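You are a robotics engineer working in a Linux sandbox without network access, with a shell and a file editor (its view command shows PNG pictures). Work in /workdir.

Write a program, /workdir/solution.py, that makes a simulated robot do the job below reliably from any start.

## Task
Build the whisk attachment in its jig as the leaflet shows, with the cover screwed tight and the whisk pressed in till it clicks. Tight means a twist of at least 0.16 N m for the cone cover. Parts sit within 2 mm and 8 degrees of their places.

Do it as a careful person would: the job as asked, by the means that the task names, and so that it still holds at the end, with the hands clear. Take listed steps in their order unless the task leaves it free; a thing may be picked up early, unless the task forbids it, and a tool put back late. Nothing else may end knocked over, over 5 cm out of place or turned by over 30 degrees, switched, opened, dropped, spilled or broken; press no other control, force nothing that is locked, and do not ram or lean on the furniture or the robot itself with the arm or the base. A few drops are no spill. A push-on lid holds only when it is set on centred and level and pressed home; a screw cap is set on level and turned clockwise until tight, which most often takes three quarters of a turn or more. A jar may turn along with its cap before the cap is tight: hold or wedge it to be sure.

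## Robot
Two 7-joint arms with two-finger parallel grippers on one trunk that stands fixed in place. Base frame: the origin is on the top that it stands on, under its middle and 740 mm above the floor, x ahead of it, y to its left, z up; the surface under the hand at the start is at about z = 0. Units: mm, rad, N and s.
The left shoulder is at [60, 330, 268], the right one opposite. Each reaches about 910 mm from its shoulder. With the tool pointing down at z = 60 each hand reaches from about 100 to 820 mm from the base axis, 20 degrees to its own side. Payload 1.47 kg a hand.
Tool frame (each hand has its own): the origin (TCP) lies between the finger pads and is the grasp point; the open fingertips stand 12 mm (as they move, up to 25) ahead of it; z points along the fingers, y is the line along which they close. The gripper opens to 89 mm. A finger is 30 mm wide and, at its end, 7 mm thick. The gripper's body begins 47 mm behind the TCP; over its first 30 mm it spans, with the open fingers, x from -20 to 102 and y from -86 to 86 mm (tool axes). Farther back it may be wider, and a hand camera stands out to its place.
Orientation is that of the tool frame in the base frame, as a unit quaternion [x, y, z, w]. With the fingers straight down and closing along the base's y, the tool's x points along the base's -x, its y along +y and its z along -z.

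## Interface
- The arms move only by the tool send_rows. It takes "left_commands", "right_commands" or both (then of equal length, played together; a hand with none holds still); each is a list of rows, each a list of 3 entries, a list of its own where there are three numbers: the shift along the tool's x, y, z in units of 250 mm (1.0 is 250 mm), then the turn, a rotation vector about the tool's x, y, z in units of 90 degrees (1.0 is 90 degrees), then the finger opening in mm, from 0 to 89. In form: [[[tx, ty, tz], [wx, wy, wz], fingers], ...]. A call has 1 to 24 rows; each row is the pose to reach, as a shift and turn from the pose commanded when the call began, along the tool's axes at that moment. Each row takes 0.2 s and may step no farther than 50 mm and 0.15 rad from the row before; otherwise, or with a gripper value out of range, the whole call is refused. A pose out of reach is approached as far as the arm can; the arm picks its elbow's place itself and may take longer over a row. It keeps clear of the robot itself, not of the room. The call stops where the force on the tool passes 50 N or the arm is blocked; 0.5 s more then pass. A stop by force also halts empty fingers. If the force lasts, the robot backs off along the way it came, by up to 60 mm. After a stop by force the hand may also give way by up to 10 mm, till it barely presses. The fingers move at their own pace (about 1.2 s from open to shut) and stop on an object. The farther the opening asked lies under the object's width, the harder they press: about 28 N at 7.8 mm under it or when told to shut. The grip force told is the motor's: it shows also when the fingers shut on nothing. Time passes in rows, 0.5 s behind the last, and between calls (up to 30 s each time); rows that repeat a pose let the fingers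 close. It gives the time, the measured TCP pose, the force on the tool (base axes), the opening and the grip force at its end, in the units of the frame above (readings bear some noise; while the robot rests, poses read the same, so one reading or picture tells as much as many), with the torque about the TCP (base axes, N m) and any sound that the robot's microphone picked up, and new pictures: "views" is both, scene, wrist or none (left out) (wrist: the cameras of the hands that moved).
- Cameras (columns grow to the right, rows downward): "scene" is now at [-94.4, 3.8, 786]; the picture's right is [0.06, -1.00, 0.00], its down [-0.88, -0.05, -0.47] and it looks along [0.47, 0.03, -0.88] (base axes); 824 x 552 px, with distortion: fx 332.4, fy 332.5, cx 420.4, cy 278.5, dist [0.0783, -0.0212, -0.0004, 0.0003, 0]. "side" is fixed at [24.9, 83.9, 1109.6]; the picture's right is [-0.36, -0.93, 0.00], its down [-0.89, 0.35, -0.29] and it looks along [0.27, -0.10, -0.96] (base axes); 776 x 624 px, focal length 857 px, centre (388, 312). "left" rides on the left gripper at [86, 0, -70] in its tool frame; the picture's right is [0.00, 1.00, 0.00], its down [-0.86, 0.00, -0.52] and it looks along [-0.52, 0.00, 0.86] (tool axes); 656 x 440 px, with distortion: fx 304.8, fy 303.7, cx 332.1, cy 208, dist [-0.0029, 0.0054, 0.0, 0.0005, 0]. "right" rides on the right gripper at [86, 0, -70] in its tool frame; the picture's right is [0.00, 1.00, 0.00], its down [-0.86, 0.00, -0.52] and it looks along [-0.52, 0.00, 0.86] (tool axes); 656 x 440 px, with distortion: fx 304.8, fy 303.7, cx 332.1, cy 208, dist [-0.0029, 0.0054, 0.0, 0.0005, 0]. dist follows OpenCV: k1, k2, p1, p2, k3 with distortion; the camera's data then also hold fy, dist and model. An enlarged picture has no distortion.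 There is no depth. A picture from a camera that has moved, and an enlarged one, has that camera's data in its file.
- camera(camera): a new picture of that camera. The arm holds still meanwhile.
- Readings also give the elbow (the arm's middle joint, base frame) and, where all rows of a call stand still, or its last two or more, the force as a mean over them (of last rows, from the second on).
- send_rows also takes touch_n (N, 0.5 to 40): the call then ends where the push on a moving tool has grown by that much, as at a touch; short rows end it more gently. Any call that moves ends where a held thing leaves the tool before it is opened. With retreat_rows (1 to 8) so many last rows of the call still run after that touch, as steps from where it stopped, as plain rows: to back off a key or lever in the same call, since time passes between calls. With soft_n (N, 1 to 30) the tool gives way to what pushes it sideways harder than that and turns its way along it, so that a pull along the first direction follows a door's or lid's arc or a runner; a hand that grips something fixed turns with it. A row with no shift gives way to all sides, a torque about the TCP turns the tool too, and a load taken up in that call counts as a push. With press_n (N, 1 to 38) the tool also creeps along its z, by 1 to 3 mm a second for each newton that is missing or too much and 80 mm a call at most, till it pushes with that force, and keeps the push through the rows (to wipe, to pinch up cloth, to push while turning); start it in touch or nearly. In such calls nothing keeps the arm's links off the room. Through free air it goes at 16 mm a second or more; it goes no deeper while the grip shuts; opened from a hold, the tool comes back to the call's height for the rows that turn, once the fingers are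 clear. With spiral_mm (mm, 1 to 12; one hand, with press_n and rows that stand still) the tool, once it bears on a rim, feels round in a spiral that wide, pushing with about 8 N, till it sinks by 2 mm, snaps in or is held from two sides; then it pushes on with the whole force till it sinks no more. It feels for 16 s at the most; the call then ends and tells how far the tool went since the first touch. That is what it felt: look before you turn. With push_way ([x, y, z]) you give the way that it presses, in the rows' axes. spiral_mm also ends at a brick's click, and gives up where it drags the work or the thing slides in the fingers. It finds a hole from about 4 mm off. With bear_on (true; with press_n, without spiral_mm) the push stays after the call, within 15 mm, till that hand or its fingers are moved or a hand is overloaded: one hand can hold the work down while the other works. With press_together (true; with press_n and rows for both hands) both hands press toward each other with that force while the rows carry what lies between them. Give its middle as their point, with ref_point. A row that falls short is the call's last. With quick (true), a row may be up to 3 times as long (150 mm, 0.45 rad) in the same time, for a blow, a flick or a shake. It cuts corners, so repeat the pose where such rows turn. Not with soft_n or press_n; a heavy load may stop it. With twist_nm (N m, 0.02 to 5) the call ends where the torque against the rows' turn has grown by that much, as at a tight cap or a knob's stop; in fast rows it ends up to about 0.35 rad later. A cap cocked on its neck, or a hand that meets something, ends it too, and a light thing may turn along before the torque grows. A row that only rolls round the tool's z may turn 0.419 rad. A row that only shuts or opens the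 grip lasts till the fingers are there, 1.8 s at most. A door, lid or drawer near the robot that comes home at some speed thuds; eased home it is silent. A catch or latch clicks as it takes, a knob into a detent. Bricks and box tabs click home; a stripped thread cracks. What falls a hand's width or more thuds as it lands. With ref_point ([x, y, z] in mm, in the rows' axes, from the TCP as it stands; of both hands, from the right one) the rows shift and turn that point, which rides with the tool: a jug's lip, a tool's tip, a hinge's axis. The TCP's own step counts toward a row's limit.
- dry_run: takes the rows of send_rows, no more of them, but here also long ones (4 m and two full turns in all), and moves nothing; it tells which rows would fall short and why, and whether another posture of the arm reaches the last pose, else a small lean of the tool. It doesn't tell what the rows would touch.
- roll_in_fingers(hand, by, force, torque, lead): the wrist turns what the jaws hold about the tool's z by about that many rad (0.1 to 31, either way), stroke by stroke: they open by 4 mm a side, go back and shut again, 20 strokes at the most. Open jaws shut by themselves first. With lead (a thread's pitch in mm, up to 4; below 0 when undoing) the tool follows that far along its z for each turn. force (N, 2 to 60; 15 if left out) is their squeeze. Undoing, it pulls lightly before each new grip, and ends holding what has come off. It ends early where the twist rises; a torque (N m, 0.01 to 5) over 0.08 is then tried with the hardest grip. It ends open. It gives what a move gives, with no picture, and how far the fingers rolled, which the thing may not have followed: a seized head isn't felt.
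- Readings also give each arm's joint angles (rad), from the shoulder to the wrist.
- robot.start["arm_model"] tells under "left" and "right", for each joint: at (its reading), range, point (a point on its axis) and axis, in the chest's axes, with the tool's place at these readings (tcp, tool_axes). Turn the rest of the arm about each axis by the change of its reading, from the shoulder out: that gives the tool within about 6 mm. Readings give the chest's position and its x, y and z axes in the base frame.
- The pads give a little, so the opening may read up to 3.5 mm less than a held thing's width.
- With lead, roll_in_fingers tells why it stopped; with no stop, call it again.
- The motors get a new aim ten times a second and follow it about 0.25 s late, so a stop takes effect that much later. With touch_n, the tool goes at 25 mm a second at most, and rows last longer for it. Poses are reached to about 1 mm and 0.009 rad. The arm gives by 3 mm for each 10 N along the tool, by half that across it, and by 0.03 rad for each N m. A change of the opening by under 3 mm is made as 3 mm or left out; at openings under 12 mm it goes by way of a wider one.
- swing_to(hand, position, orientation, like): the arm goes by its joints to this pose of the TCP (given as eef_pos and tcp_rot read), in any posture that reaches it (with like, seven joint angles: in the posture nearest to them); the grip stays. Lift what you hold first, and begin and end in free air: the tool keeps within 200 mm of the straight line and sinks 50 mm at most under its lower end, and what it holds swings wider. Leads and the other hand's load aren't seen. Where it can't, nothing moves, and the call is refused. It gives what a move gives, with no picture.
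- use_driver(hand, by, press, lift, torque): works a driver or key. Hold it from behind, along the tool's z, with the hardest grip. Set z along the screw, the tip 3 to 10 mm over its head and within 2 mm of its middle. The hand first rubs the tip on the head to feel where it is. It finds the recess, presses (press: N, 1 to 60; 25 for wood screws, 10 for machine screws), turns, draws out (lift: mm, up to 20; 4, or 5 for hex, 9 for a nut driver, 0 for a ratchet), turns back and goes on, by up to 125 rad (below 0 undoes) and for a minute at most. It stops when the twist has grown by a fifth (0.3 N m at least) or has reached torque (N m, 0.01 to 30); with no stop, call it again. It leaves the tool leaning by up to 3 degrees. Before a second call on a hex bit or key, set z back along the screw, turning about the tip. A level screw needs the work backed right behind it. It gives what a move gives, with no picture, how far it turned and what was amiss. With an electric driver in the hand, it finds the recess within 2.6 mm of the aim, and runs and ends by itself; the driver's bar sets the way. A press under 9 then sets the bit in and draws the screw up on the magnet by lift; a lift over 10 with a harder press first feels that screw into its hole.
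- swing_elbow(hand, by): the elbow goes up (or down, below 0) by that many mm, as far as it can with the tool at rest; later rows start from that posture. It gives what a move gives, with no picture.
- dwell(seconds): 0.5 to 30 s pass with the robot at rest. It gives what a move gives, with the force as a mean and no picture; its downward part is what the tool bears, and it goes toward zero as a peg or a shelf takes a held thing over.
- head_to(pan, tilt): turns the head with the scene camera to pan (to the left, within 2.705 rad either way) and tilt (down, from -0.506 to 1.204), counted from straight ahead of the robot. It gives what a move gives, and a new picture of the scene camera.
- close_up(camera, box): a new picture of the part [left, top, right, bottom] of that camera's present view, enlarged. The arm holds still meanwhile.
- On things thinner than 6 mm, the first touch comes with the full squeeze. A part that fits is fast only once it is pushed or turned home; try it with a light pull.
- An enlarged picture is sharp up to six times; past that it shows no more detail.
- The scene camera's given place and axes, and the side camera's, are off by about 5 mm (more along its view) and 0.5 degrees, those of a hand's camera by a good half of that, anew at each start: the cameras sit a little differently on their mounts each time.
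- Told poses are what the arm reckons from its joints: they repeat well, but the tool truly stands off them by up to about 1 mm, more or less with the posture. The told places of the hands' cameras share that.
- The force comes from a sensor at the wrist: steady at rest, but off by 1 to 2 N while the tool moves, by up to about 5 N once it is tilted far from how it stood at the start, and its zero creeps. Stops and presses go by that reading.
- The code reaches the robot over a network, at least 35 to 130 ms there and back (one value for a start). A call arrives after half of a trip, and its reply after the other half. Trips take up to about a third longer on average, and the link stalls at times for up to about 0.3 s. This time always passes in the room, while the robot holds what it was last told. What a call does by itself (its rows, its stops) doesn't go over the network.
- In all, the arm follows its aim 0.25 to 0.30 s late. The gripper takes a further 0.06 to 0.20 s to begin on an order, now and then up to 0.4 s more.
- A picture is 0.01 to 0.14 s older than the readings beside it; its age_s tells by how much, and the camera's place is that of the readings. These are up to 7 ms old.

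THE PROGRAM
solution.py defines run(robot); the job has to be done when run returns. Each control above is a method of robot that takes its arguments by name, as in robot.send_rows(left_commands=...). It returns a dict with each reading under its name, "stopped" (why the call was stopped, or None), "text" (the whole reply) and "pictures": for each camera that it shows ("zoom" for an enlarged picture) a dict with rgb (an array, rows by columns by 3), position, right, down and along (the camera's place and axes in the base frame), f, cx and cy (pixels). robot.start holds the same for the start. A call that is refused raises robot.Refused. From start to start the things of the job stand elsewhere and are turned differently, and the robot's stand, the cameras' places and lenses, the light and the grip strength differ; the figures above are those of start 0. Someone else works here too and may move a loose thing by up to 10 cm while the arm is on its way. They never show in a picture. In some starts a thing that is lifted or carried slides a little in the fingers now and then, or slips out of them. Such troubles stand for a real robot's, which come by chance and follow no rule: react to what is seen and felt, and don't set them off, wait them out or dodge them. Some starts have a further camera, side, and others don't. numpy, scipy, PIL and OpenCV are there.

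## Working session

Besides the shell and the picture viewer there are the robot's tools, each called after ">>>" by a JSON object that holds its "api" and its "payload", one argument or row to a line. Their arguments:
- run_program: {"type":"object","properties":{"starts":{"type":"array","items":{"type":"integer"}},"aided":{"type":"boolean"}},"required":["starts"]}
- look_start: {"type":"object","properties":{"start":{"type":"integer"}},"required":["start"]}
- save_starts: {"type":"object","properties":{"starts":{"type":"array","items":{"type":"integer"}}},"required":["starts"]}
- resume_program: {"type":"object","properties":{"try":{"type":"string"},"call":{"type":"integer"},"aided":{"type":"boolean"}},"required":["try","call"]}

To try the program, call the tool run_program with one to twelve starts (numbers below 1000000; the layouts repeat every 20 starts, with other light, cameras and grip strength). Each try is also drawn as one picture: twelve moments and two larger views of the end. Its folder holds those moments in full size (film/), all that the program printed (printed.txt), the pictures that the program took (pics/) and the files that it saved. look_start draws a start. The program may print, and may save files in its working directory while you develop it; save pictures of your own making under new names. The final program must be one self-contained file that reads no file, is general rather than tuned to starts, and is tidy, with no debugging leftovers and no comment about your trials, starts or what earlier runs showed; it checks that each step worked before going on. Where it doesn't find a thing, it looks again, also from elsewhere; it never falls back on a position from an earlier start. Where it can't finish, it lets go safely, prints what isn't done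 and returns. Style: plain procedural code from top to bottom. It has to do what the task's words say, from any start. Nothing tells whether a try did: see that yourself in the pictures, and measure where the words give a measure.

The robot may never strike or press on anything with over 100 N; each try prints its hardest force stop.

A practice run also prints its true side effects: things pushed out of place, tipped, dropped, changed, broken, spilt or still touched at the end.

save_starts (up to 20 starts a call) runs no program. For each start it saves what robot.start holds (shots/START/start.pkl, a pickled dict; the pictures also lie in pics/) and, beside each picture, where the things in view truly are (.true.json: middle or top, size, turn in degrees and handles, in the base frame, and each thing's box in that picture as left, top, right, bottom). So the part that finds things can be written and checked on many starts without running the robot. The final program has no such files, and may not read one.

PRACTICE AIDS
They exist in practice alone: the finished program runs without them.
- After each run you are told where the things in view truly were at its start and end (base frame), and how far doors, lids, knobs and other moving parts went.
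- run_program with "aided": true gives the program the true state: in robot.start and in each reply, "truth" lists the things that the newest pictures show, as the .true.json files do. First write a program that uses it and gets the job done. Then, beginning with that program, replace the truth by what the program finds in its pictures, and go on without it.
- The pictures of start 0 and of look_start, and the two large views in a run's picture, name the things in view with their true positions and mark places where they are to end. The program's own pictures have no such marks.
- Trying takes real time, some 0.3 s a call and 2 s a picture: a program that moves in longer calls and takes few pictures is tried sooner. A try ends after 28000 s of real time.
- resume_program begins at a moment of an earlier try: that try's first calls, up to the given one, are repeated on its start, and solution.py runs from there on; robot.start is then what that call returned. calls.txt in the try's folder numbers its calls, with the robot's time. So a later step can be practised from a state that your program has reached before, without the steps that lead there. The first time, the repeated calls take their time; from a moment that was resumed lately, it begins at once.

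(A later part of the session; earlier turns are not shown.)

```bash
cd /workdir; cat dev/src/50_find.py
```

```text
# ---------------------------------------------------------------- finding things

MAP_CORNER = np.array([-40.0, -700.0])


def wide_view(robot, camera, whole, focal):
    """One large, sharp picture of what the camera faces, joined from six enlarged ones."""
    axes = np.stack([whole["right"], whole["down"], whole["along"]], 1)
    lens = np.array([[focal, 0, 1100], [0, focal, 500], [0, 0, 1.0]])
    canvas = np.zeros((1000, 2200, 3), np.uint8)
    for middle in [(x, y) for x in (0, -756, 756) for y in (-249, 249)]:
        corners = [whole["cx"], whole["cy"]] + whole["f"] / focal * (middle + np.outer([-1, 1], [406, 273]))
        box = np.clip(corners, 0, whole["rgb"].shape[1::-1]).ravel().tolist()
        tile = robot.close_up(camera=camera, box=box)["pictures"]["zoom"]
        rays = np.linalg.inv([[tile["f"], 0, tile["cx"] - 0.5], [0, tile["f"], tile["cy"] - 0.5], [0, 0, 1]])
        warp = lens @ axes.T @ np.stack([tile["right"], tile["down"], tile["along"]], 1) @ rays
        piece = cv2.warpPerspective(tile["rgb"], warp, canvas.shape[1::-1], borderMode=cv2.BORDER_REPLICATE)
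        inside = cv2.warpPerspective(np.ones(tile["rgb"].shape[:2], np.uint8), warp, canvas.shape[1::-1]) > 0
        shared = inside & (canvas.min(2) > 30) & (canvas.max(2) < 170)
        gain = np.median(canvas[shared] / (piece[shared] + 0.1), 0) if shared.sum() > 500 else 1
        fresh = inside & (canvas.max(2) == 0)
        canvas[fresh] = np.clip(piece[fresh] * gain, 1, 255)
    return make_view(dict(whole, rgb=canvas, f=focal, fy=focal, cx=1100.5, cy=500.5))


def bench_map(view):
    """The picture laid flat on the bench, a millimetre to the pixel, as the log of each colour over the bench's,
    and where it shows anything.  Rows count x and columns y from MAP_CORNER."""
    x, y = np.mgrid[:840, :1400] + MAP_CORNER[:, None, None]
    pixels = project(view, np.dstack([x, y, np.full(x.shape, 3.0)]))
    shown = within(view, pixels)
    flat = np.log(sample(cv2.blur(view["rgb"], (2, 2)), pixels + 0.5).astype(np.float32) + 6)
    view["bench"] = np.median(flat[shown & (x > 80) & (x < 560) & (np.abs(y) < 420)], 0)
    return (flat - view["bench"]) * shown[..., None], np.uint8(shown)


def map_cells(points):
    return np.int32(np.round(np.asarray(points)[:, :2] - MAP_CORNER))[:, ::-1]


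def disc_kernel(size):
    return cv2.getStructuringElement(cv2.MORPH_ELLIPSE, (size, size))


def quartered(image):
    return cv2.resize(image, None, fx=0.25, fy=0.25, interpolation=cv2.INTER_AREA)


def whiteness(flat):
    return np.clip((flat.mean(2) - 0.22) / 0.15, 0, 1) * (np.ptp(flat, axis=2) < 0.3)


def best_rectangle(mask, depth, width):
    """(score, level pose) of the rectangle that the mask fills most while it leaves the band round it empty."""
    small, found = quartered(mask), []
    x, y = 4.0 * np.mgrid[-30:31, -30:31]
    for turn in np.radians(np.r_[-87:91:3]):
        beyond = np.maximum(np.abs(x * np.cos(turn) + y * np.sin(turn)) - depth / 2,
                            np.abs(y * np.cos(turn) - x * np.sin(turn)) - width / 2)
        inner, band = beyond < 0, (beyond >= 0) & (beyond < 20)
        scores = cv2.filter2D(small, -1, inner / inner.sum() - band / band.sum(), borderType=cv2.BORDER_CONSTANT)
        _, score, _, (column, row) = cv2.minMaxLoc(scores)
        found.append((score, (np.r_[MAP_CORNER + 4 * np.array([row, column]) + 1.5, 0], spin(turn))))
    return max(found, key=first)


def cover_up(mask, view, pose, depth, width, height):
    """Blanks the place in the map that a box standing at the pose takes up."""
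    corners = np.array([(x * depth / 2, y * width / 2, z) for x in (-1, 1) for y in (-1, 1) for z in (0, height)])
    corners = on_plane(view, project(view, corners @ pose[1].T + np.r_[pose[0][:2], 0]), 3)
    cv2.fillConvexPoly(mask, cv2.convexHull(map_cells(corners)), 0)


def find_jig(view):
    """The jig is a white plate with a blue ring."""
    flat, _ = bench_map(view)
    blue = np.clip((flat[..., 2] - flat[..., 0] - 0.4) / 0.2, 0, 1)
    near_blue = cv2.dilate(cv2.blur(blue, (9, 9)), np.ones((91, 91)))
    _, pose = best_rectangle(np.maximum(whiteness(flat), blue) * near_blue, 99, 125)
    tries = [match(view, "jig", (pose[0] + [-3, 0, PLATE_TOP], pose[1] @ spin(turn)), 12)
             for turn in np.linspace(-0.07, 0.07, 7)]
    pose, share = fit(view, "jig", max(tries, key=first)[1])
    if share < 0.4:
        raise Trouble("the jig isn't in sight")
    return pose


def leaflet_discs(view, outline):
    """The leaflet leans back from its foot, the side of its outline that faces the camera most, to the bench's wall."""
    corners = cv2.approxPolyDP(cv2.convexHull(outline), 12, True)[:, 0, ::-1] + MAP_CORNER
    sides = []
    for a, b in zip(corners, np.roll(corners, 1, 0)):
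        inward = (b - a)[::-1] * [1, -1]
        inward = inward * np.sign(inward @ (corners.mean(0) - a))
        sides.append((inward @ (a - view["eye"][:2]), (a + b) / 2, bearing_of(inward)))
    _, foot, turn = max(sides, key=first)
    depth, aside = ((outline[:, 0, ::-1] + MAP_CORNER - foot) @ spin(turn)[:2, :2]).T
    middle = (aside[depth < 18].min() + aside[depth < 18].max()) / 2
    blocks = np.array([(x, middle + y, 9, min(2 * x + 12, 270))
                       for x in range(2, 200, 12) for y in np.linspace(-206, 206, 36)]
                      + [(300, middle + y, 120, 100) for y in range(-780, 781, 60)])
    return np.c_[blocks[:, :2] @ spin(turn)[:2, :2].T + foot, blocks[:, 2:]]


def find_furniture(view, jig):
    """The discs that stand for the jig, the whisk holder and the leaflet; the map; where in it parts may show."""
    flat, free = bench_map(view)
    white, blocks = whiteness(flat), [jig_discs(jig)]
    cover_up(free, view, jig, 101, 129, PLATE_TOP)
    cover_up(free, view, jig, 62, 62, stack_top())
    cover_up(free, view, (np.array([34, 0, 0]), np.eye(3)), 148, 72, 0)
    cover_up(free, view, (np.zeros(3), np.eye(3)), 90, 120, 0)
    score, holder = best_rectangle(white * free, 68, 132)
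    if score > 0.6:
        holder = (on_plane(view, project(view, holder[0]), 6) * [1, 1, 0], holder[1])
        blocks.append(slab(holder, 64, 134, 17))
        cover_up(free, view, holder, 68, 138, 16)
    solid = cv2.morphologyEx(np.uint8(white * free > 0.5), cv2.MORPH_CLOSE, np.ones((7, 7)))
    cv2.drawContours(solid, cv2.findContours(solid, cv2.RETR_EXTERNAL, cv2.CHAIN_APPROX_SIMPLE)[0], -1, 1, -1)
    solid = cv2.morphologyEx(solid, cv2.MORPH_OPEN, disc_kernel(31))
    for outline in cv2.findContours(solid, cv2.RETR_EXTERNAL, cv2.CHAIN_APPROX_SIMPLE)[0]:
        if cv2.contourArea(outline) > 20000:
            cv2.drawContours(free, [outline], -1, 0, -1)
            cv2.drawContours(free, [outline], -1, 0, 9)
            if outline[:, 0, 1].max() + MAP_CORNER[0] > 500:
                blocks.append(leaflet_discs(view, outline))
    return np.vstack(blocks), flat, free


def blots(flat, free):
    """(middle, half its extent) of each patch of the map that stands out from the bench.  Thin shadows and broad
    areas don't count, and long patches come in pieces."""
    ground = np.uint8(np.clip(quartered(flat * free[..., None]) * 100 + 128, 0, 255))
    odd = flat - cv2.resize(cv2.medianBlur(ground, 31), flat.shape[1::-1]) / 100 + 1.28
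    dark = cv2.morphologyEx(np.uint8(odd.mean(2) < -0.27) * free, cv2.MORPH_OPEN, disc_kernel(5))
    vivid = np.uint8((odd.mean(2) > 0.27) | (np.ptp(odd, axis=2) > 0.25)) * free
    odd = cv2.morphologyEx(dark | cv2.morphologyEx(vivid, cv2.MORPH_OPEN, np.ones((2, 2))), cv2.MORPH_CLOSE, disc_kernel(7))
    odd = cv2.morphologyEx(odd, cv2.MORPH_TOPHAT, np.ones((111, 111)))
    count, labels, stats, _ = cv2.connectedComponentsWithStats(odd)
    pieces = [np.float32(np.argwhere(labels[top:top + height, left:left + width] == label) + [top, left] + MAP_CORNER)
              for label, (left, top, width, height, area) in enumerate(stats) if label and area > 40]
    found = []
    while pieces:
        points = pieces.pop()
        middle, half = cv2.minEnclosingCircle(points)
        if half > 52:
            beyond = (points - middle) @ np.linalg.svd(points - middle, full_matrices=False)[2][0] > 0
            pieces += [points[beyond], points[~beyond]]
        elif len(points) > 40 and middle[0] > 15 and np.linalg.norm(middle) < 800:
            found.append((np.r_[middle, 3], half))
    return found


def merit_of(view, name, pose):
    """About 1 where the part truly is: by its edges, by its colour and, from afar, by the plain bench round it."""
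    part, edges = PARTS[name], seen_edges(view, name, pose)
    size = pixels_per_mm(view, pose[0])
    if len(edges) < 25 or not within(view, project(view, middle_of(name, pose)), 0.7 * part["radius"] * size):
        return -1.0
    pixels = edge_normals(view, edges, pose)[0]
    hull = cv2.convexHull(np.int32(np.round(pixels)))
    left, top = np.maximum(hull.min((0, 1)) - int(5 * size), 0)
    right, bottom = hull.max((0, 1)) + int(5 * size)
    shades = np.log(view["rgb"][top:bottom, left:right] + 6.0) - view["bench"]
    shades = np.dstack([shades.mean(2), shades[..., 0] - shades[..., 1], shades[..., 2] - shades[..., 1]])
    outside = cv2.fillConvexPoly(np.ones(shades.shape[:2], np.uint8), hull - [left, top], 0)
    outside = cv2.distanceTransform(outside, cv2.DIST_L2, 3) / size
    inner, band = shades[outside == 0], shades[(outside > 2) & (outside < 4.5)]
    colour = np.r_[np.percentile(inner[:, 0], 75), inner[:, 1:].mean(0)]
    spread = np.r_[0.3, 0.03 + 0.15 * np.abs(part["colour"][1:]).max() * np.ones(2)]
    merit = agreement(view, name, pose).mean() / part["usual"][not upright(pose)]
    if "fingers" not in view:
        crowded = np.sum((band[:, 0] > 0.35) | (np.abs(band[:, 1:]).max(1) > 0.25)) / max(len(band), 1)
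        merit = min(merit, 1.1) - 0.8 * crowded
    usual = np.array(part["colour"])
    if lying(pose):
        usual[1:] *= np.clip(colour[1:] @ usual[1:] / (usual[1:] @ usual[1:]), 0.35, 1.5)
    return merit - 0.03 * np.sum(((colour - usual) / spread) ** 2)


def search(view, name, spot, radius, slant):
    """(merit, pose): where within radius mm of the spot the part agrees best with the picture at this slant."""
    poses = turned_round(resting(name, spot, 0, slant), PARTS[name]["folds"], 6)
    if abs(slant) != QUARTER:
        poses = [resting(name, spot, turn, slant) for turn in np.arange(0, TURN, TURN / (8 if slant > 1 else 24))]
    _, pose = max((match(view, name, pose, radius) for pose in poses), key=first)
    merit = merit_of(view, name, pose)
    if merit > 0.25:
        pose, _ = locate(view, name, pose, 2)
        merit = merit_of(view, name, pose)
    return merit, pose


def another_gear(view, name, pose):
    """Whether a small gear at this pose would show just where a known one does, which looks the same from above."""
    others = state["fitted"] + [thing for thing in state["loose"] if thing["name"] != name]
    top = along(pose, PARTS[name]["height"])
    return PARTS[name]["folds"] == 12 and any(
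        np.linalg.norm(project(view, along(thing["pose"], PARTS[thing["name"]]["height"])) - project(view, top))
        < 7 * pixels_per_mm(view, top) for thing in others if PARTS[thing["name"]]["folds"] == 12)


def search_closely(view, name, spots, radius):
    """(merit, pose) of the part near one of the spots in a hand's picture, be it standing, propped up or fallen."""
    view["bench"] = np.log(np.median(view["rgb"][:len(view["rgb"]) * 2 // 3:4, ::4], (0, 1)) + 6)
    tries = []
    for slants in ([QUARTER], [QUARTER - 0.33] + PARTS[name]["slants"]):
        tries += [search(view, name, spot, radius, slant) for spot in spots for slant in slants]
        tries = [(-1.0 if another_gear(view, name, pose) else merit, pose) for merit, pose in tries]
        if max(tries, key=first)[0] > 0.9 and all(spot[2] == 0 for spot in spots):
            return max(tries, key=first)
    for merit, pose in sorted(tries, key=first)[-3:]:
        for reach in (2.5, 1.5) if merit > 0 else ():
            pose, _ = fit(view, name, pose, rise=4, lean=0.1, reach=reach)
        if not another_gear(view, name, pose):
            tries.append((merit_of(view, name, pose) - 0.03, pose))
    return max(tries, key=first)


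def lying_whisk(spot, turn, twist, blocks):
    """The pose of the whisk with its middle over spot, its balloon on the bench and its ferrule on what lies there."""
    steps, way = np.arange(0, 46, 3.0), spin(turn)[:2, 0]
    under = np.where(gaps(spot[:2] + np.outer(steps - 79.5, way), blocks) < -1, blocks[:, 3], 0).max(1)
    slant = np.min((21.5 - np.minimum(under, 17) - np.where(steps < 10, 2.5, 7)) / (125 - steps))
    position, rotation = resting("whisk", spot, turn, slant)
    return np.r_[position[:2], 21.5 - 125 * slant], rotation @ spin(twist)


def search_whisk(view, spot, turn, blocks):
    """(merit, pose) of the whisk that lies roughly with its middle over spot and its balloon that way."""
    for radius, turns, twists in ((18, np.linspace(-0.16, 0.16, 9), 3), (7, np.linspace(-0.03, 0.03, 5), 7)):
        score, pose = max((match(view, "whisk", lying_whisk(spot, turn + more, twist, blocks), radius, 1.6)
                           for more in turns for twist in np.arange(twists) * TURN / 8 / twists), key=first)
        spot, turn = middle_of("whisk", pose), bearing_of(pose[1][:, 2])
    return score / PARTS["whisk"]["usual"], pose


def whisk_hints(view, flat, free):
    """(middle, turn) for the places of the map where most fine edges run as the whisk's wires would."""
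    shown = cv2.circle(cv2.dilate(free, np.ones((41, 41))), map_cells([state["jig"][0]])[0].tolist(), 95, 1, -1)
    field = edge_field(dict(image=cv2.GaussianBlur(flat * 80, (0, 0), 0.7)), 1)[0] * shown[..., None]
    field = cv2.GaussianBlur(quartered(field), (0, 0), 0.7)
    edges, turns, scores = part_edges("whisk", np.array([-900.0, 0, 80]), True), np.arange(36) * TURN / 36, []
    for turn in turns:
        rows, columns = (spin(turn)[:2, :2] @ [edges[:, 2] - 79.5, edges[:, 1]] / 4 + 23.5).astype(int)
        kernel = np.zeros((47, 47, 2), np.float32)
        np.add.at(kernel, (rows, columns), doubled((spin(turn)[:2, :2] @ [edges[:, 5], edges[:, 4]]).T * [1, -1]))
        scores.append(sum(cv2.filter2D(field[..., k], -1, kernel[..., k], borderType=cv2.BORDER_CONSTANT)
                          for k in (0, 1)))
    scores, hints = np.array(scores), []
    for _ in range(8):
        k, row, column = np.unravel_index(scores.argmax(), scores.shape)
        middle = np.r_[MAP_CORNER + 4 * np.array([row, column]) + 1.5, 3]
        ferrule, balloon = (on_plane(view, project(view, middle + way * spin(turns[k])[:, 0]), z)
                            for way, z in ((-45, 10), (45, 22)))
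        hints.append(((ferrule + balloon) / 2, bearing_of(balloon - ferrule)))
        scores[np.arange(k - 3, k + 4) % 36, max(row - 12, 0):row + 13, max(column - 12, 0):column + 13] = 0
    return hints


def loose_ones(name):
    return [thing for thing in state["loose"] if thing["name"] == name]


def missing_parts():
    names = ORDER[len(state["fitted"]):]
    for thing in state["loose"]:
        names.remove(thing["name"])
    return names


def vacant(own):
    """Whether these discs keep off the robot, the leaflet, the wall, the jig's middle and the loose things.
    The whisk's wires may pass over them."""
    blocks = [discs(thing["name"], thing["pose"]) for thing in state["loose"] if thing["name"] != "whisk"]
    blocks += [[[*along(thing["pose"], height)[:2], 1, 0] for height in range(10, 46, 5)]
               for thing in state["loose"] if thing["name"] == "whisk"]
    blocks += [tall_furniture(), [*state["jig"][0][:2], 30, 0]]
    return apart(own, np.vstack(blocks)) > -3 and trunk_room(own) > 2


def doubt(name, spot, radius):
    """What speaks against a place where the part was looked for in vain."""
    return 0.35 * sum(other == name and np.linalg.norm((place - spot)[:2]) < radius
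                      for other, place in state["looked in vain"])


def unclaimed(view, free):
    """The free part of the map without the places where the known loose things show."""
    free = free.copy()
    for thing in state["loose"]:
        (position, rotation), edges = thing["pose"], seen_edges(view, thing["name"], thing["pose"])
        edges = edges[edges[:, 2] < 55]
        if len(edges):
            hull = cv2.convexHull(map_cells(on_plane(view, project(view, edges[:, :3] @ rotation.T + position), 3)))
            cv2.drawContours(cv2.fillConvexPoly(free, hull, 0), [hull], -1, 0, 5)
    return free


def note_parts(view, flat, free):
    """Adds the missing parts that the picture shows to the loose things: first standing ones, then fallen ones."""
    for spot, turn in whisk_hints(view, flat, free) if "whisk" in missing_parts() else []:
        merit, pose = search_whisk(view, spot, turn, obstacles())
        if merit > 0.8:
            state["loose"].append(dict(name="whisk", pose=pose))
            break
    tries = []
    for fallen, least in ((False, 0.75), (True, 0.5)):
        spots = [(spot, half) for spot, half in blots(flat, unclaimed(view, free))
                 if half > 36 or vacant(np.array([[*spot[:2], 5, 0]]))]
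        for name in sorted(set(missing_parts()) - {"whisk"}):
            part = PARTS[name]
            for spot, half in spots:
                middle = on_plane(view, project(view, spot), part["height"] / 2) * [1, 1, 0]
                for slant in (part["slants"] if fallen else [QUARTER]) if half > 0.55 * part["radius"] else []:
                    merit, pose = search(view, name, middle, max(half - part["radius"], 0) + 8, slant)
                    tries.append((merit - doubt(name, middle, half + 15), name, pose))
        for merit, name, pose in sorted(tries, key=lambda found: -found[0] - PARTS[found[1]]["radius"] / 100):
            if merit > least and name in missing_parts() and vacant(discs(name, pose) * [1, 1, 0.4 if lying(pose) else 1, 1]):
                state["loose"].append(dict(name=name, pose=pose))


def calibrate(robot, hand, jig):
    """Looks at the jig from several sides to learn how the hand's camera sits.  Gives the jig as this hand has it."""
    views, poses = [], []
    nearest = azimuth(hand, jig[0]) + SIDE[hand] * np.radians(25)
    for turn, back, height in ((0, 10, 170), (0, 30, 105), (1.1, 30, 105), (2.2, 30, 105)):
        yaw = nearest + SIDE[hand] * turn
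        travel(robot, hand, np.r_[jig[0] + spin(yaw) @ [back, 0, height], yaw, 0], OPEN, rest=3)
        views.append(hand_view(robot, hand, jig[0], 78))
        pose, share = locate(views[-1], "jig", jig, 25 if not poses else 10, rise=5)
        pose, share = fit(views[-1], "jig", pose, rise=5, lean=0.01, reach=4)
        if share < 0.4:
            raise Trouble("the jig isn't where it was seen")
        poses.append(pose)
        jig = (np.r_[pose[0][:2], PLATE_TOP], spin(heading(pose[1])))
    start = unknown = np.r_[np.zeros(6), jig[0][:2], heading(jig[1])]
    marks = []
    for view, pose in zip(views, poses):
        edges = seen_edges(view, "jig", pose)
        marks.append((view, edges[:, :3]) + snap(view, edges, pose, 2))

    def misses(trial):
        return np.concatenate([
            weight * ((project(remounted(view, trial[:6]), points @ spin(trial[8]).T + [*trial[6:8], PLATE_TOP])
                       - found) * normals).sum(1) for view, points, found, normals, weight in marks])

    for soft in (8, 4, 2, 1, 1):
        unknown = solve(misses, start, [3, 3, 3, 0.003, 0.003, 0.003, 20, 20, 0.2], unknown, soft)
    state[hand]["mount"] = state[hand]["mount"] + unknown[:6]
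    return np.r_[unknown[6:8], PLATE_TOP], spin(unknown[8])


def look_closely(robot, name, centre):
    """Looks from two sides for a part that may have fallen on something near centre.  Says whether it was found."""
    hand, blocks, tries = nearer_hand(centre), obstacles(), [(0.0, None)]
    park(robot, OTHER[hand])
    for yaw in easy_yaw(hand, centre) + SIDE[hand] * np.array([0, 1.7]):
        pose = lifted_clear(hand, np.r_[(centre + spin(yaw) @ [50, 0, 0])[:2], 150, yaw, 0], OPEN, 30)
        if arm_room(hand, pose) < 20 or max(tries, key=first)[0] > 0.9:
            continue
        travel(robot, hand, pose, OPEN, rest=3)
        for quarter in itertools.product((-37, 37), (-37, 37), [0]):
            middle = np.r_[centre[:2], 15] + quarter
            view = hand_view(robot, hand, middle, 50 + PARTS[name]["radius"])
            view["solids"] = [(thing["name"], thing["pose"]) for thing in state["fitted"]
                              if thing["name"] in ("cup", "cover")]
            spots = [floor_at(middle + shift, blocks) for shift in itertools.product((-25, 0, 25), (-25, 0, 25), [0])]
            merit, found = search_closely(view, name, [spot * [1, 1, spot[2] < 70] for spot in spots], 17)
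            tries.append((merit - doubt(name, middle_of(name, found), 20), found))
    merit, found = max(tries, key=first)
    if merit > 0.6:
        state["loose"].append(dict(name=name, pose=found))
    return merit > 0.6


def look_around(robot, name):
    """Looks for a part with the hands' cameras where the head's can't see: by the mast, the arms and the jig.
    Says whether it was found."""
    jig = state["jig"][0]
    for x, y, yaw in ((230, 60, 3.3), (jig[0] + 40, 170, 1.2), (300, 470, 3.0), (jig[0] - 40, 400, 0.6)):
        for hand, side in SIDE.items():
            park(robot, OTHER[hand])
            pose = lifted_clear(hand, np.array([x, side * y, 250, side * yaw, 0]), OPEN, 30)
            pose[3] = side * np.clip(yaw, side * azimuth(hand, pose) + 0.3, 9)
            travel(robot, hand, pose, OPEN, rest=3)
            view = wide_view(robot, hand, robot.camera(camera=hand)["pictures"][hand], 1100)
            view = remounted(view, state[hand]["mount"])
            note_parts(view, *bench_map(view))
            if loose_ones(name):
                return True
    return False


def survey(robot):
    """Looks over the bench and notes where everything is.  The first time it also measures the jig with both hands."""
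    for hand in SIDE:
        park(robot, hand, FOLDED)
    pan = state["pan"]
    view = wide_view(robot, "scene", robot.head_to(pan=pan, tilt=1.09)["pictures"]["scene"], 1400)
    for hand in SIDE:
        park(robot, hand, READY)
    if state["jig"] is None:
        state["pan"] = 0.2 - 0.4 * (pan > 0)
        seen = find_jig(view)
        state["furniture"] = find_furniture(view, seen)[0]
        for hand in SIDE:
            park(robot, OTHER[hand])
            state[hand]["jig"] = calibrate(robot, hand, seen)
        state.update(jig=state["right"]["jig"], head_error=state["right"]["jig"][0] - seen[0], pan=pan)
    view["eye"] = view["eye"] + state["head_error"] * [1, 1, 0]
    state["furniture"], flat, free = find_furniture(view, state["jig"])
    plain = cv2.medianBlur(free * np.uint8((np.abs(flat.mean(2)) < 0.4) & (np.ptp(flat, axis=2) < 0.2)), 5)
    state.update(loose=[], plain=cv2.distanceTransform(plain, cv2.DIST_L2, 3))
    note_parts(view, flat, free)
    state.update(surveyed=True, untouched=True)
```

```bash
cd /workdir; sed -n 1,290p dev/src/60_steps.py
```

```text
# ---------------------------------------------------------------- taking things and putting them down

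STEEPEST_LEAN = 1.2


def held_pose(hand):
    """Where the held part is now."""
    (position, axes), (offset, rotation) = measured_frame(hand), state[hand]["held"]["pose"]
    return position + axes @ offset, axes @ rotation


def note_held(hand, name, pose):
    position, axes = measured_frame(hand)
    state[hand]["held"] = dict(name=name, pose=((pose[0] - position) @ axes, axes.T @ pose[1]),
                               width=reading(hand, "width"))
    state["last had"][name] = position


def carrying(hand, position, yaw, lean):
    """The hand's pose that brings the middle of the held part's underside to position."""
    pose = np.array([0, 0, 0, yaw, lean])
    return np.r_[position - tool_axes(pose) @ state[hand]["held"]["pose"][0], yaw, lean]


def upright_lean(hand):
    """The lean at which the held part stands upright."""
    axis = state[hand]["held"]["pose"][1][:, 2]
    return np.arctan2(axis[0], -axis[2])


def sideways_yaws(hand, point):
    """Yaws at which the wrist stays high while the fingers lean far over."""
    return azimuth(hand, point) + SIDE[hand] * np.radians([115, 95, 75, 135])


def whisk_yaws(hand):
    """The yaws at which this hand has room to hold the whisk upright over the jig."""
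    spot = state["jig"][0]
    poses = [np.r_[spot + spin(yaw) @ [20, 0, 100], yaw, 1.45] for yaw in sideways_yaws(hand, spot)]
    return [pose[3] for pose in poses
            if arm_room(hand, pose) > 20 and clearance(hand_points(pose, 40), state["furniture"]) > 20]


def grasp_pose(thing, waist, yaw, lean, blocks):
    """Where the hand takes the thing, and how far it had to keep over that for the bench and what lies low on it.
    A fallen thing is taken at the fingers' far edge, so that it can be set on its foot."""
    (height, width), pose = waist, np.array([0, 0, 0, yaw, lean])
    point, tip = along(thing["pose"], height), tip_reach(width)
    if upright(thing["pose"]):
        pad = [np.clip(-30 * lean, -13, 10), 0, tip]
    elif thing["name"] == "whisk":
        pad = [-4, 0, tip - 4 - width / 5]
    else:
        pad = [min(height, 11) - 15, 0, tip - min(7, 2 + width / 5)]
    pose[:3] = point - tool_axes(pose) @ pad
    low = blocks[blocks[:, 3] < point[2] + 1]
    lift = max(0, lift_needed(np.vstack([hand_points(pose, width + more) for more in (0, 14)]), low, 1) + 1.4)
    return raised(pose, lift), lift


def most_lift(thing, width):
    """How far over the best grasp the fingers still hold the thing."""
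    return 2.5 if upright(thing["pose"]) else min(6, width / 5) + 2 * (thing["name"] == "whisk")


def grasp_choices(thing):
    """The ways to take the thing, the best first."""
    name, axis, choices = thing["name"], thing["pose"][1][:, 2], []
    waists = [(PARTS[name]["hold"], PARTS[name]["width"])] if upright(thing["pose"]) else PARTS[name]["waists"]
    leans = {0: 0, -0.2: 60, -0.4: 65, 0.4: 70, -0.7: 75, 0.7: 80, 0.95: 90, 1.2: 95}
    if not upright(thing["pose"]) and name != "whisk":
        leans = {-0.45: 0, -0.3: 20, -0.15: 40, 0: 60, 0.4: 150, 0.8: 200}
    for (rank, waist), hand in itertools.product(enumerate(waists), SIDE):
        spot, width, blocks = along(thing["pose"], waist[0]), waist[1], obstacles(but=thing)
        blocks = blocks[gaps(spot[None], blocks)[0] < 260]
        toll = (np.linalg.norm(spot[:2] - SHOULDER[hand]) / 10 + 40 * rank ** 2
                + 150 * (name == "whisk" and not whisk_yaws(hand)))
        yaws = wrist_yaws(hand, spot, azimuth(nearer_hand(spot), spot), TURN / 20)
        if askew(thing["pose"]):
            yaws = wrist_yaws(hand, spot, bearing_of(-axis), TURN / 2)
        ways = list(itertools.product(yaws, leans.items()))
        if not askew(thing["pose"]):
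            ways += [(azimuth(hand, spot), (lean, 95)) for lean in (0.95, STEEPEST_LEAN)]
        for yaw, (lean, price) in ways:
            pose, lift = grasp_pose(thing, waist, yaw, lean, blocks)
            room, backwards = arm_room(hand, pose), lying(thing["pose"]) and spin(yaw)[:, 0] @ axis > 0
            if room < 0 or lift > most_lift(thing, width):
                continue
            for opening, squeeze in ((width + 14, 0), (width + 7, 10)):
                gap = min(clearance(hand_points(pose, wide), blocks) for wide in (opening, width))
                cost = (toll + price + squeeze + 4 * max(0, 10 - gap) + 500 * (gap < 1.5) + 200 * backwards
                        + max(0, 40 - room) + 8 * max(0, 10 - room) + 4 * abs(yaw - easy_yaw(hand, state["jig"][0])))
                choices.append(dict(cost=cost, gap=gap, hand=hand, pose=pose, opening=opening, waist=waist))
    return sorted(choices, key=lambda choice: choice["cost"])


def choose_grasp(robot, thing):
    refusals = sum(len(state[hand]["out of reach"]) for hand in SIDE)
    for choice in grasp_choices(thing):
        hand, pose = choice["hand"], choice["pose"]
        if sum(len(state[hand]["out of reach"]) for hand in SIDE) > refusals + 40:
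            break
        park(robot, OTHER[hand])
        if in_reach(robot, hand, pose, choice["opening"]):
            return hand, pose, choice["opening"], choice["waist"]
    state["looked in vain"].append((thing["name"], middle_of(thing["name"], thing["pose"])))
    raise Trouble(f"no hand reaches the {thing['name']}")


def part_view(robot, hand, name, pose, margin):
    """A picture from the hand of the place where a part should be, with the fitted parts that may hide it."""
    part = PARTS[name]
    span = min(part["height"], 90)
    view = hand_view(robot, hand, along(pose, span / 2), part["radius"] + 0.3 * span + margin)
    view["solids"] = [(thing["name"], thing["pose"]) for thing in state["fitted"] if thing["pose"] is not pose
                      and np.linalg.norm(thing["pose"][0][:2] - pose[0][:2]) < 80]
    return view


def inspect(robot, hand, thing):
    """Measures the loose thing from close by, standing or not."""
    name, spot = thing["name"], middle_of(thing["name"], thing["pose"])
    view = part_view(robot, hand, name, thing["pose"], 14)
    if name == "whisk":
        merit, pose = search_whisk(view, spot, bearing_of(thing["pose"][1][:, 2]), obstacles(but=thing))
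        pose, _ = fit(view, name, pose, rise=1, lean=0.01)
    else:
        floor = spot[2] - middle_of(name, resting(name, 0 * spot, 0, QUARTER - tilt(thing["pose"][1])))[2]
        merit, pose = search_closely(view, name, [np.r_[spot[:2], floor * (floor > 3)]], 14)
    if merit < 0.5:
        state["looked in vain"].append((name, spot))
        raise Trouble(f"the {name} isn't where it was seen")
    thing["pose"] = pose


def grip(robot, hand, name, found, height, width):
    """Shuts the fingers on the part, which they draw into their middle."""
    send(robot, hand, still(PARTS[name].get("grip", SHUT)))
    if not width - 4 < reading(hand, "width") < width + 8:
        let_go(robot, hand)
        raise Trouble(f"the fingers didn't shut on the {name}")
    position, axes = measured_frame(hand)
    note_held(hand, name, (found[0] + axes[:, 1] * ((position - along(found, height)) @ axes[:, 1]), found[1]))


def let_go(robot, hand):
    """Opens the fingers a little and lifts them off."""
    state[hand]["held"] = None
    send(robot, hand, still(min(reading(hand, "width") + 4.5, OPEN)))
    move(robot, hand, [raised(here(hand), 8)], step=8)
    send(robot, hand, still(min(reading(hand, "width") + 5, OPEN), 1))


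def take(robot, thing):
    """Takes the loose thing, after a look from close by.  Gives the hand that holds it."""
    name = thing["name"]
    for _ in range(3):
        hand, pose, opening, waist = choose_grasp(robot, thing)
        top, before = discs(name, thing["pose"])[:, 3].max(), thing["pose"][1][:, 2]
        hover = raised(pose, top + 24 - hand_points(pose, opening)[:, 2].min())
        travel(robot, hand, lifted_clear(hand, hover, opening, 10), opening)
        inspect(robot, hand, thing)
        axis, blocks = thing["pose"][1][:, 2], obstacles(but=thing)
        turn = askew(thing["pose"]) * wrap(bearing_of(-axis) - pose[3], TURN / 2)
        pose, lift = grasp_pose(thing, waist, pose[3] + turn, pose[4], blocks)
        if (axis @ before > 0.93 and abs(turn) < 0.4 and lift < most_lift(thing, waist[1]) + 1
                and clearance(hand_points(pose, opening), blocks) > 0):
            break
    else:
        raise Trouble(f"the fingers have no room at the {name}")
    near = raised(pose, min(top, pose[2] + 10) + 5 - hand_points(pose, opening)[:, 2].min())
    near = lifted_clear(hand, near, opening, 3)
    stopped = (move(robot, hand, [np.r_[pose[:2], here(hand)[2] - 8, pose[3:]], near], step=20)
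               or move(robot, hand, [pose], step=5, touch_n=4))
    if stopped and here(hand)[2] > pose[2] + 2:
        raise Trouble(f"the fingers met something on the way to the {name}")
    grip(robot, hand, name, thing["pose"], *waist)
    state.update(loose=[other for other in state["loose"] if other is not thing], untouched=False)
    return hand


def check_held(robot, hand):
    """Measures how the part sits in the fingers, where it may have slid or tipped."""
    name, guess = state[hand]["held"]["name"], held_pose(hand)
    part, across = PARTS[name], measured_frame(hand)[1][:, 1]
    view = dict(part_view(robot, hand, name, guess, 7), solids=[])
    squeeze = ("grip" in part) * (1 - (reading(hand, "width") + 0.35) / part["width"])
    squash = np.eye(3) - squeeze * np.outer(across, across)
    rise, tries = 0.6 if name in ("seal", "whisk") else 2, []
    for tip in (0, -0.2, 0.2, -0.45, 0.45):
        position, rotation = nudged(guess, np.r_[0, 0, 0, tip * across], min(part["height"] / 2, 26))
        pose, share = locate(view, name, (position, squash @ rotation), 8 if tries else 4, rise, 0.03)
        tries.append((share, pose))
        if share > (0.55 if name == "whisk" else 0.68):
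            break
    share, (position, rotation) = max(tries, key=first)
    if share < 0.45:
        raise Trouble(f"the {name} isn't to be seen in the fingers")
    u, _, v = np.linalg.svd(np.linalg.inv(squash) @ rotation)
    note_held(hand, name, (position, u @ v))
    if name == "whisk":
        offset, rotation = state[hand]["held"]["pose"]
        level = Rotation.align_vectors([rotation[:, 2] * [1, 0, 1]], [rotation[:, 2]])[0].as_matrix()
        state[hand]["held"]["pose"] = (offset * [1, 0, 1], level @ rotation)


def free_place(robot, hand):
    """The hand's pose for setting the held part down near by, clear of all else and as upright as can be.
    The whisk stays lying; what was taken from its far end is turned round."""
    held, blocks, jig = state[hand]["held"], obstacles(), state["jig"][0]
    width, lean = reading(hand, "width"), upright_lean(hand)
    backwards = -2.2 < lean < -0.8
    if held["name"] == "whisk":
        lean -= np.sign(lean) * (QUARTER - 0.125)
    else:
        lean = 0 if backwards else min(lean + TURN * (lean < -0.8), STEEPEST_LEAN)
    wanted = SHOULDER[OTHER[hand]] if held["name"] == "whisk" and not whisk_yaws(hand) else here(hand)[:2]
    spots = [np.array([x, y, 0.0]) for x in range(160, 580, 25) for y in range(-475, 500, 25)]
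    spots.sort(key=lambda spot: np.linalg.norm(spot[:2] - wanted) + 0.5 * np.linalg.norm(spot - jig)
               - 2 * gaps(spot[None], tall_furniture()).min(initial=170))
    for margin, room in ((40, 75), (22, 40)):
        for spot in spots:
            for yaw in sideways_yaws(hand, spot)[1:3] + SIDE[hand] * np.pi * backwards:
                pose = carrying(hand, spot, yaw, lean)
                rotation = tool_axes(pose) @ held["pose"][1]
                own = discs(held["name"], (spot, rotation))
                columns, rows = np.clip(map_cells(own), 0, [1399, 839]).T
                if (state["plain"][rows, columns] - own[:, 2]).min() < 8 or apart(own, blocks) < margin:
                    continue
                pose = raised(pose, -hand_points(pose, width, held)[:, 2].min())
                if (min(arm_room(hand, pose), arm_room(hand, np.r_[spot[:2], 40, yaw, 0])) > room
                        and trunk_room(hand_points(pose, width, held)) > margin
                        and clearance(hand_points(pose, width + 10), blocks) > margin / 2
                        and in_reach(robot, hand, pose, state[hand]["opening"])):
                    return pose
    raise Trouble(f"there is no room to put the {held['name']} down")


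def put_down(robot, hand):
    """Sets the held part down on a free piece of the bench."""
    name = state[hand]["held"]["name"]
    move(robot, hand, [lifted_clear(hand, here(hand), reading(hand, "width"), 6)], step=6)
    goal = free_place(robot, hand)
    travel(robot, hand, raised(goal, 14))
    fingertips = hand_points(goal, reading(hand, "width"))[:, 2].min()
    move(robot, hand, [raised(goal, -3 - fingertips)], step=2.5, touch_n=3)
    pose = held_pose(hand)
    spot, turn = middle_of(name, pose), bearing_of(pose[1][:, 2])
    let_go(robot, hand)
    if name == "whisk":
        pose = lying_whisk(spot, turn, 0, obstacles())
    else:
        pose = resting(name, spot * [1, 1, 0], turn, QUARTER if pose[1][2, 2] > 0.6 else 0)
    state["loose"].append(dict(name=name, pose=pose))


# ---------------------------------------------------------------- fitting the parts

THREAD_LEAD = 3.0
TIGHT = 0.23


def note_fitted(name, pose):
    state["fitted"].append(dict(name=name, pose=pose))
    state["last had"].pop(name, None)


def last_fitted(name):
    return [thing for thing in state["fitted"] if thing["name"] == name][-1]


def mates(name):
    """The fitted parts that a part's place is told from."""
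    names = {"cup": [], "bush": ["cup"], "sun pinion": ["bush"], "carrier": ["bush"],
             "planet": ["sun pinion", "carrier"], "ring gear": ["planet"], "spindle": ["planet"]}.get(name, ["spindle"])
    return [thing for thing in state["fitted"] if thing["name"] in names]


def measure_mates(robot, hand):
    """Measures anew, in one picture, what the held part is to go on."""
    held = state[hand]["held"]
    things, jig = mates(held["name"]), state[hand]["jig"]
    if not things:
        view = dict(hand_view(robot, hand, jig[0], 70), solids=[(held["name"], held_pose(hand))])
        pose, share = locate(view, "jig", jig, 2)
        state[hand]["jig"] = pose if share > 0.5 else jig
        return
    top = along(things[0]["pose"], PARTS[things[0]["name"]]["height"] * 0.7)
```

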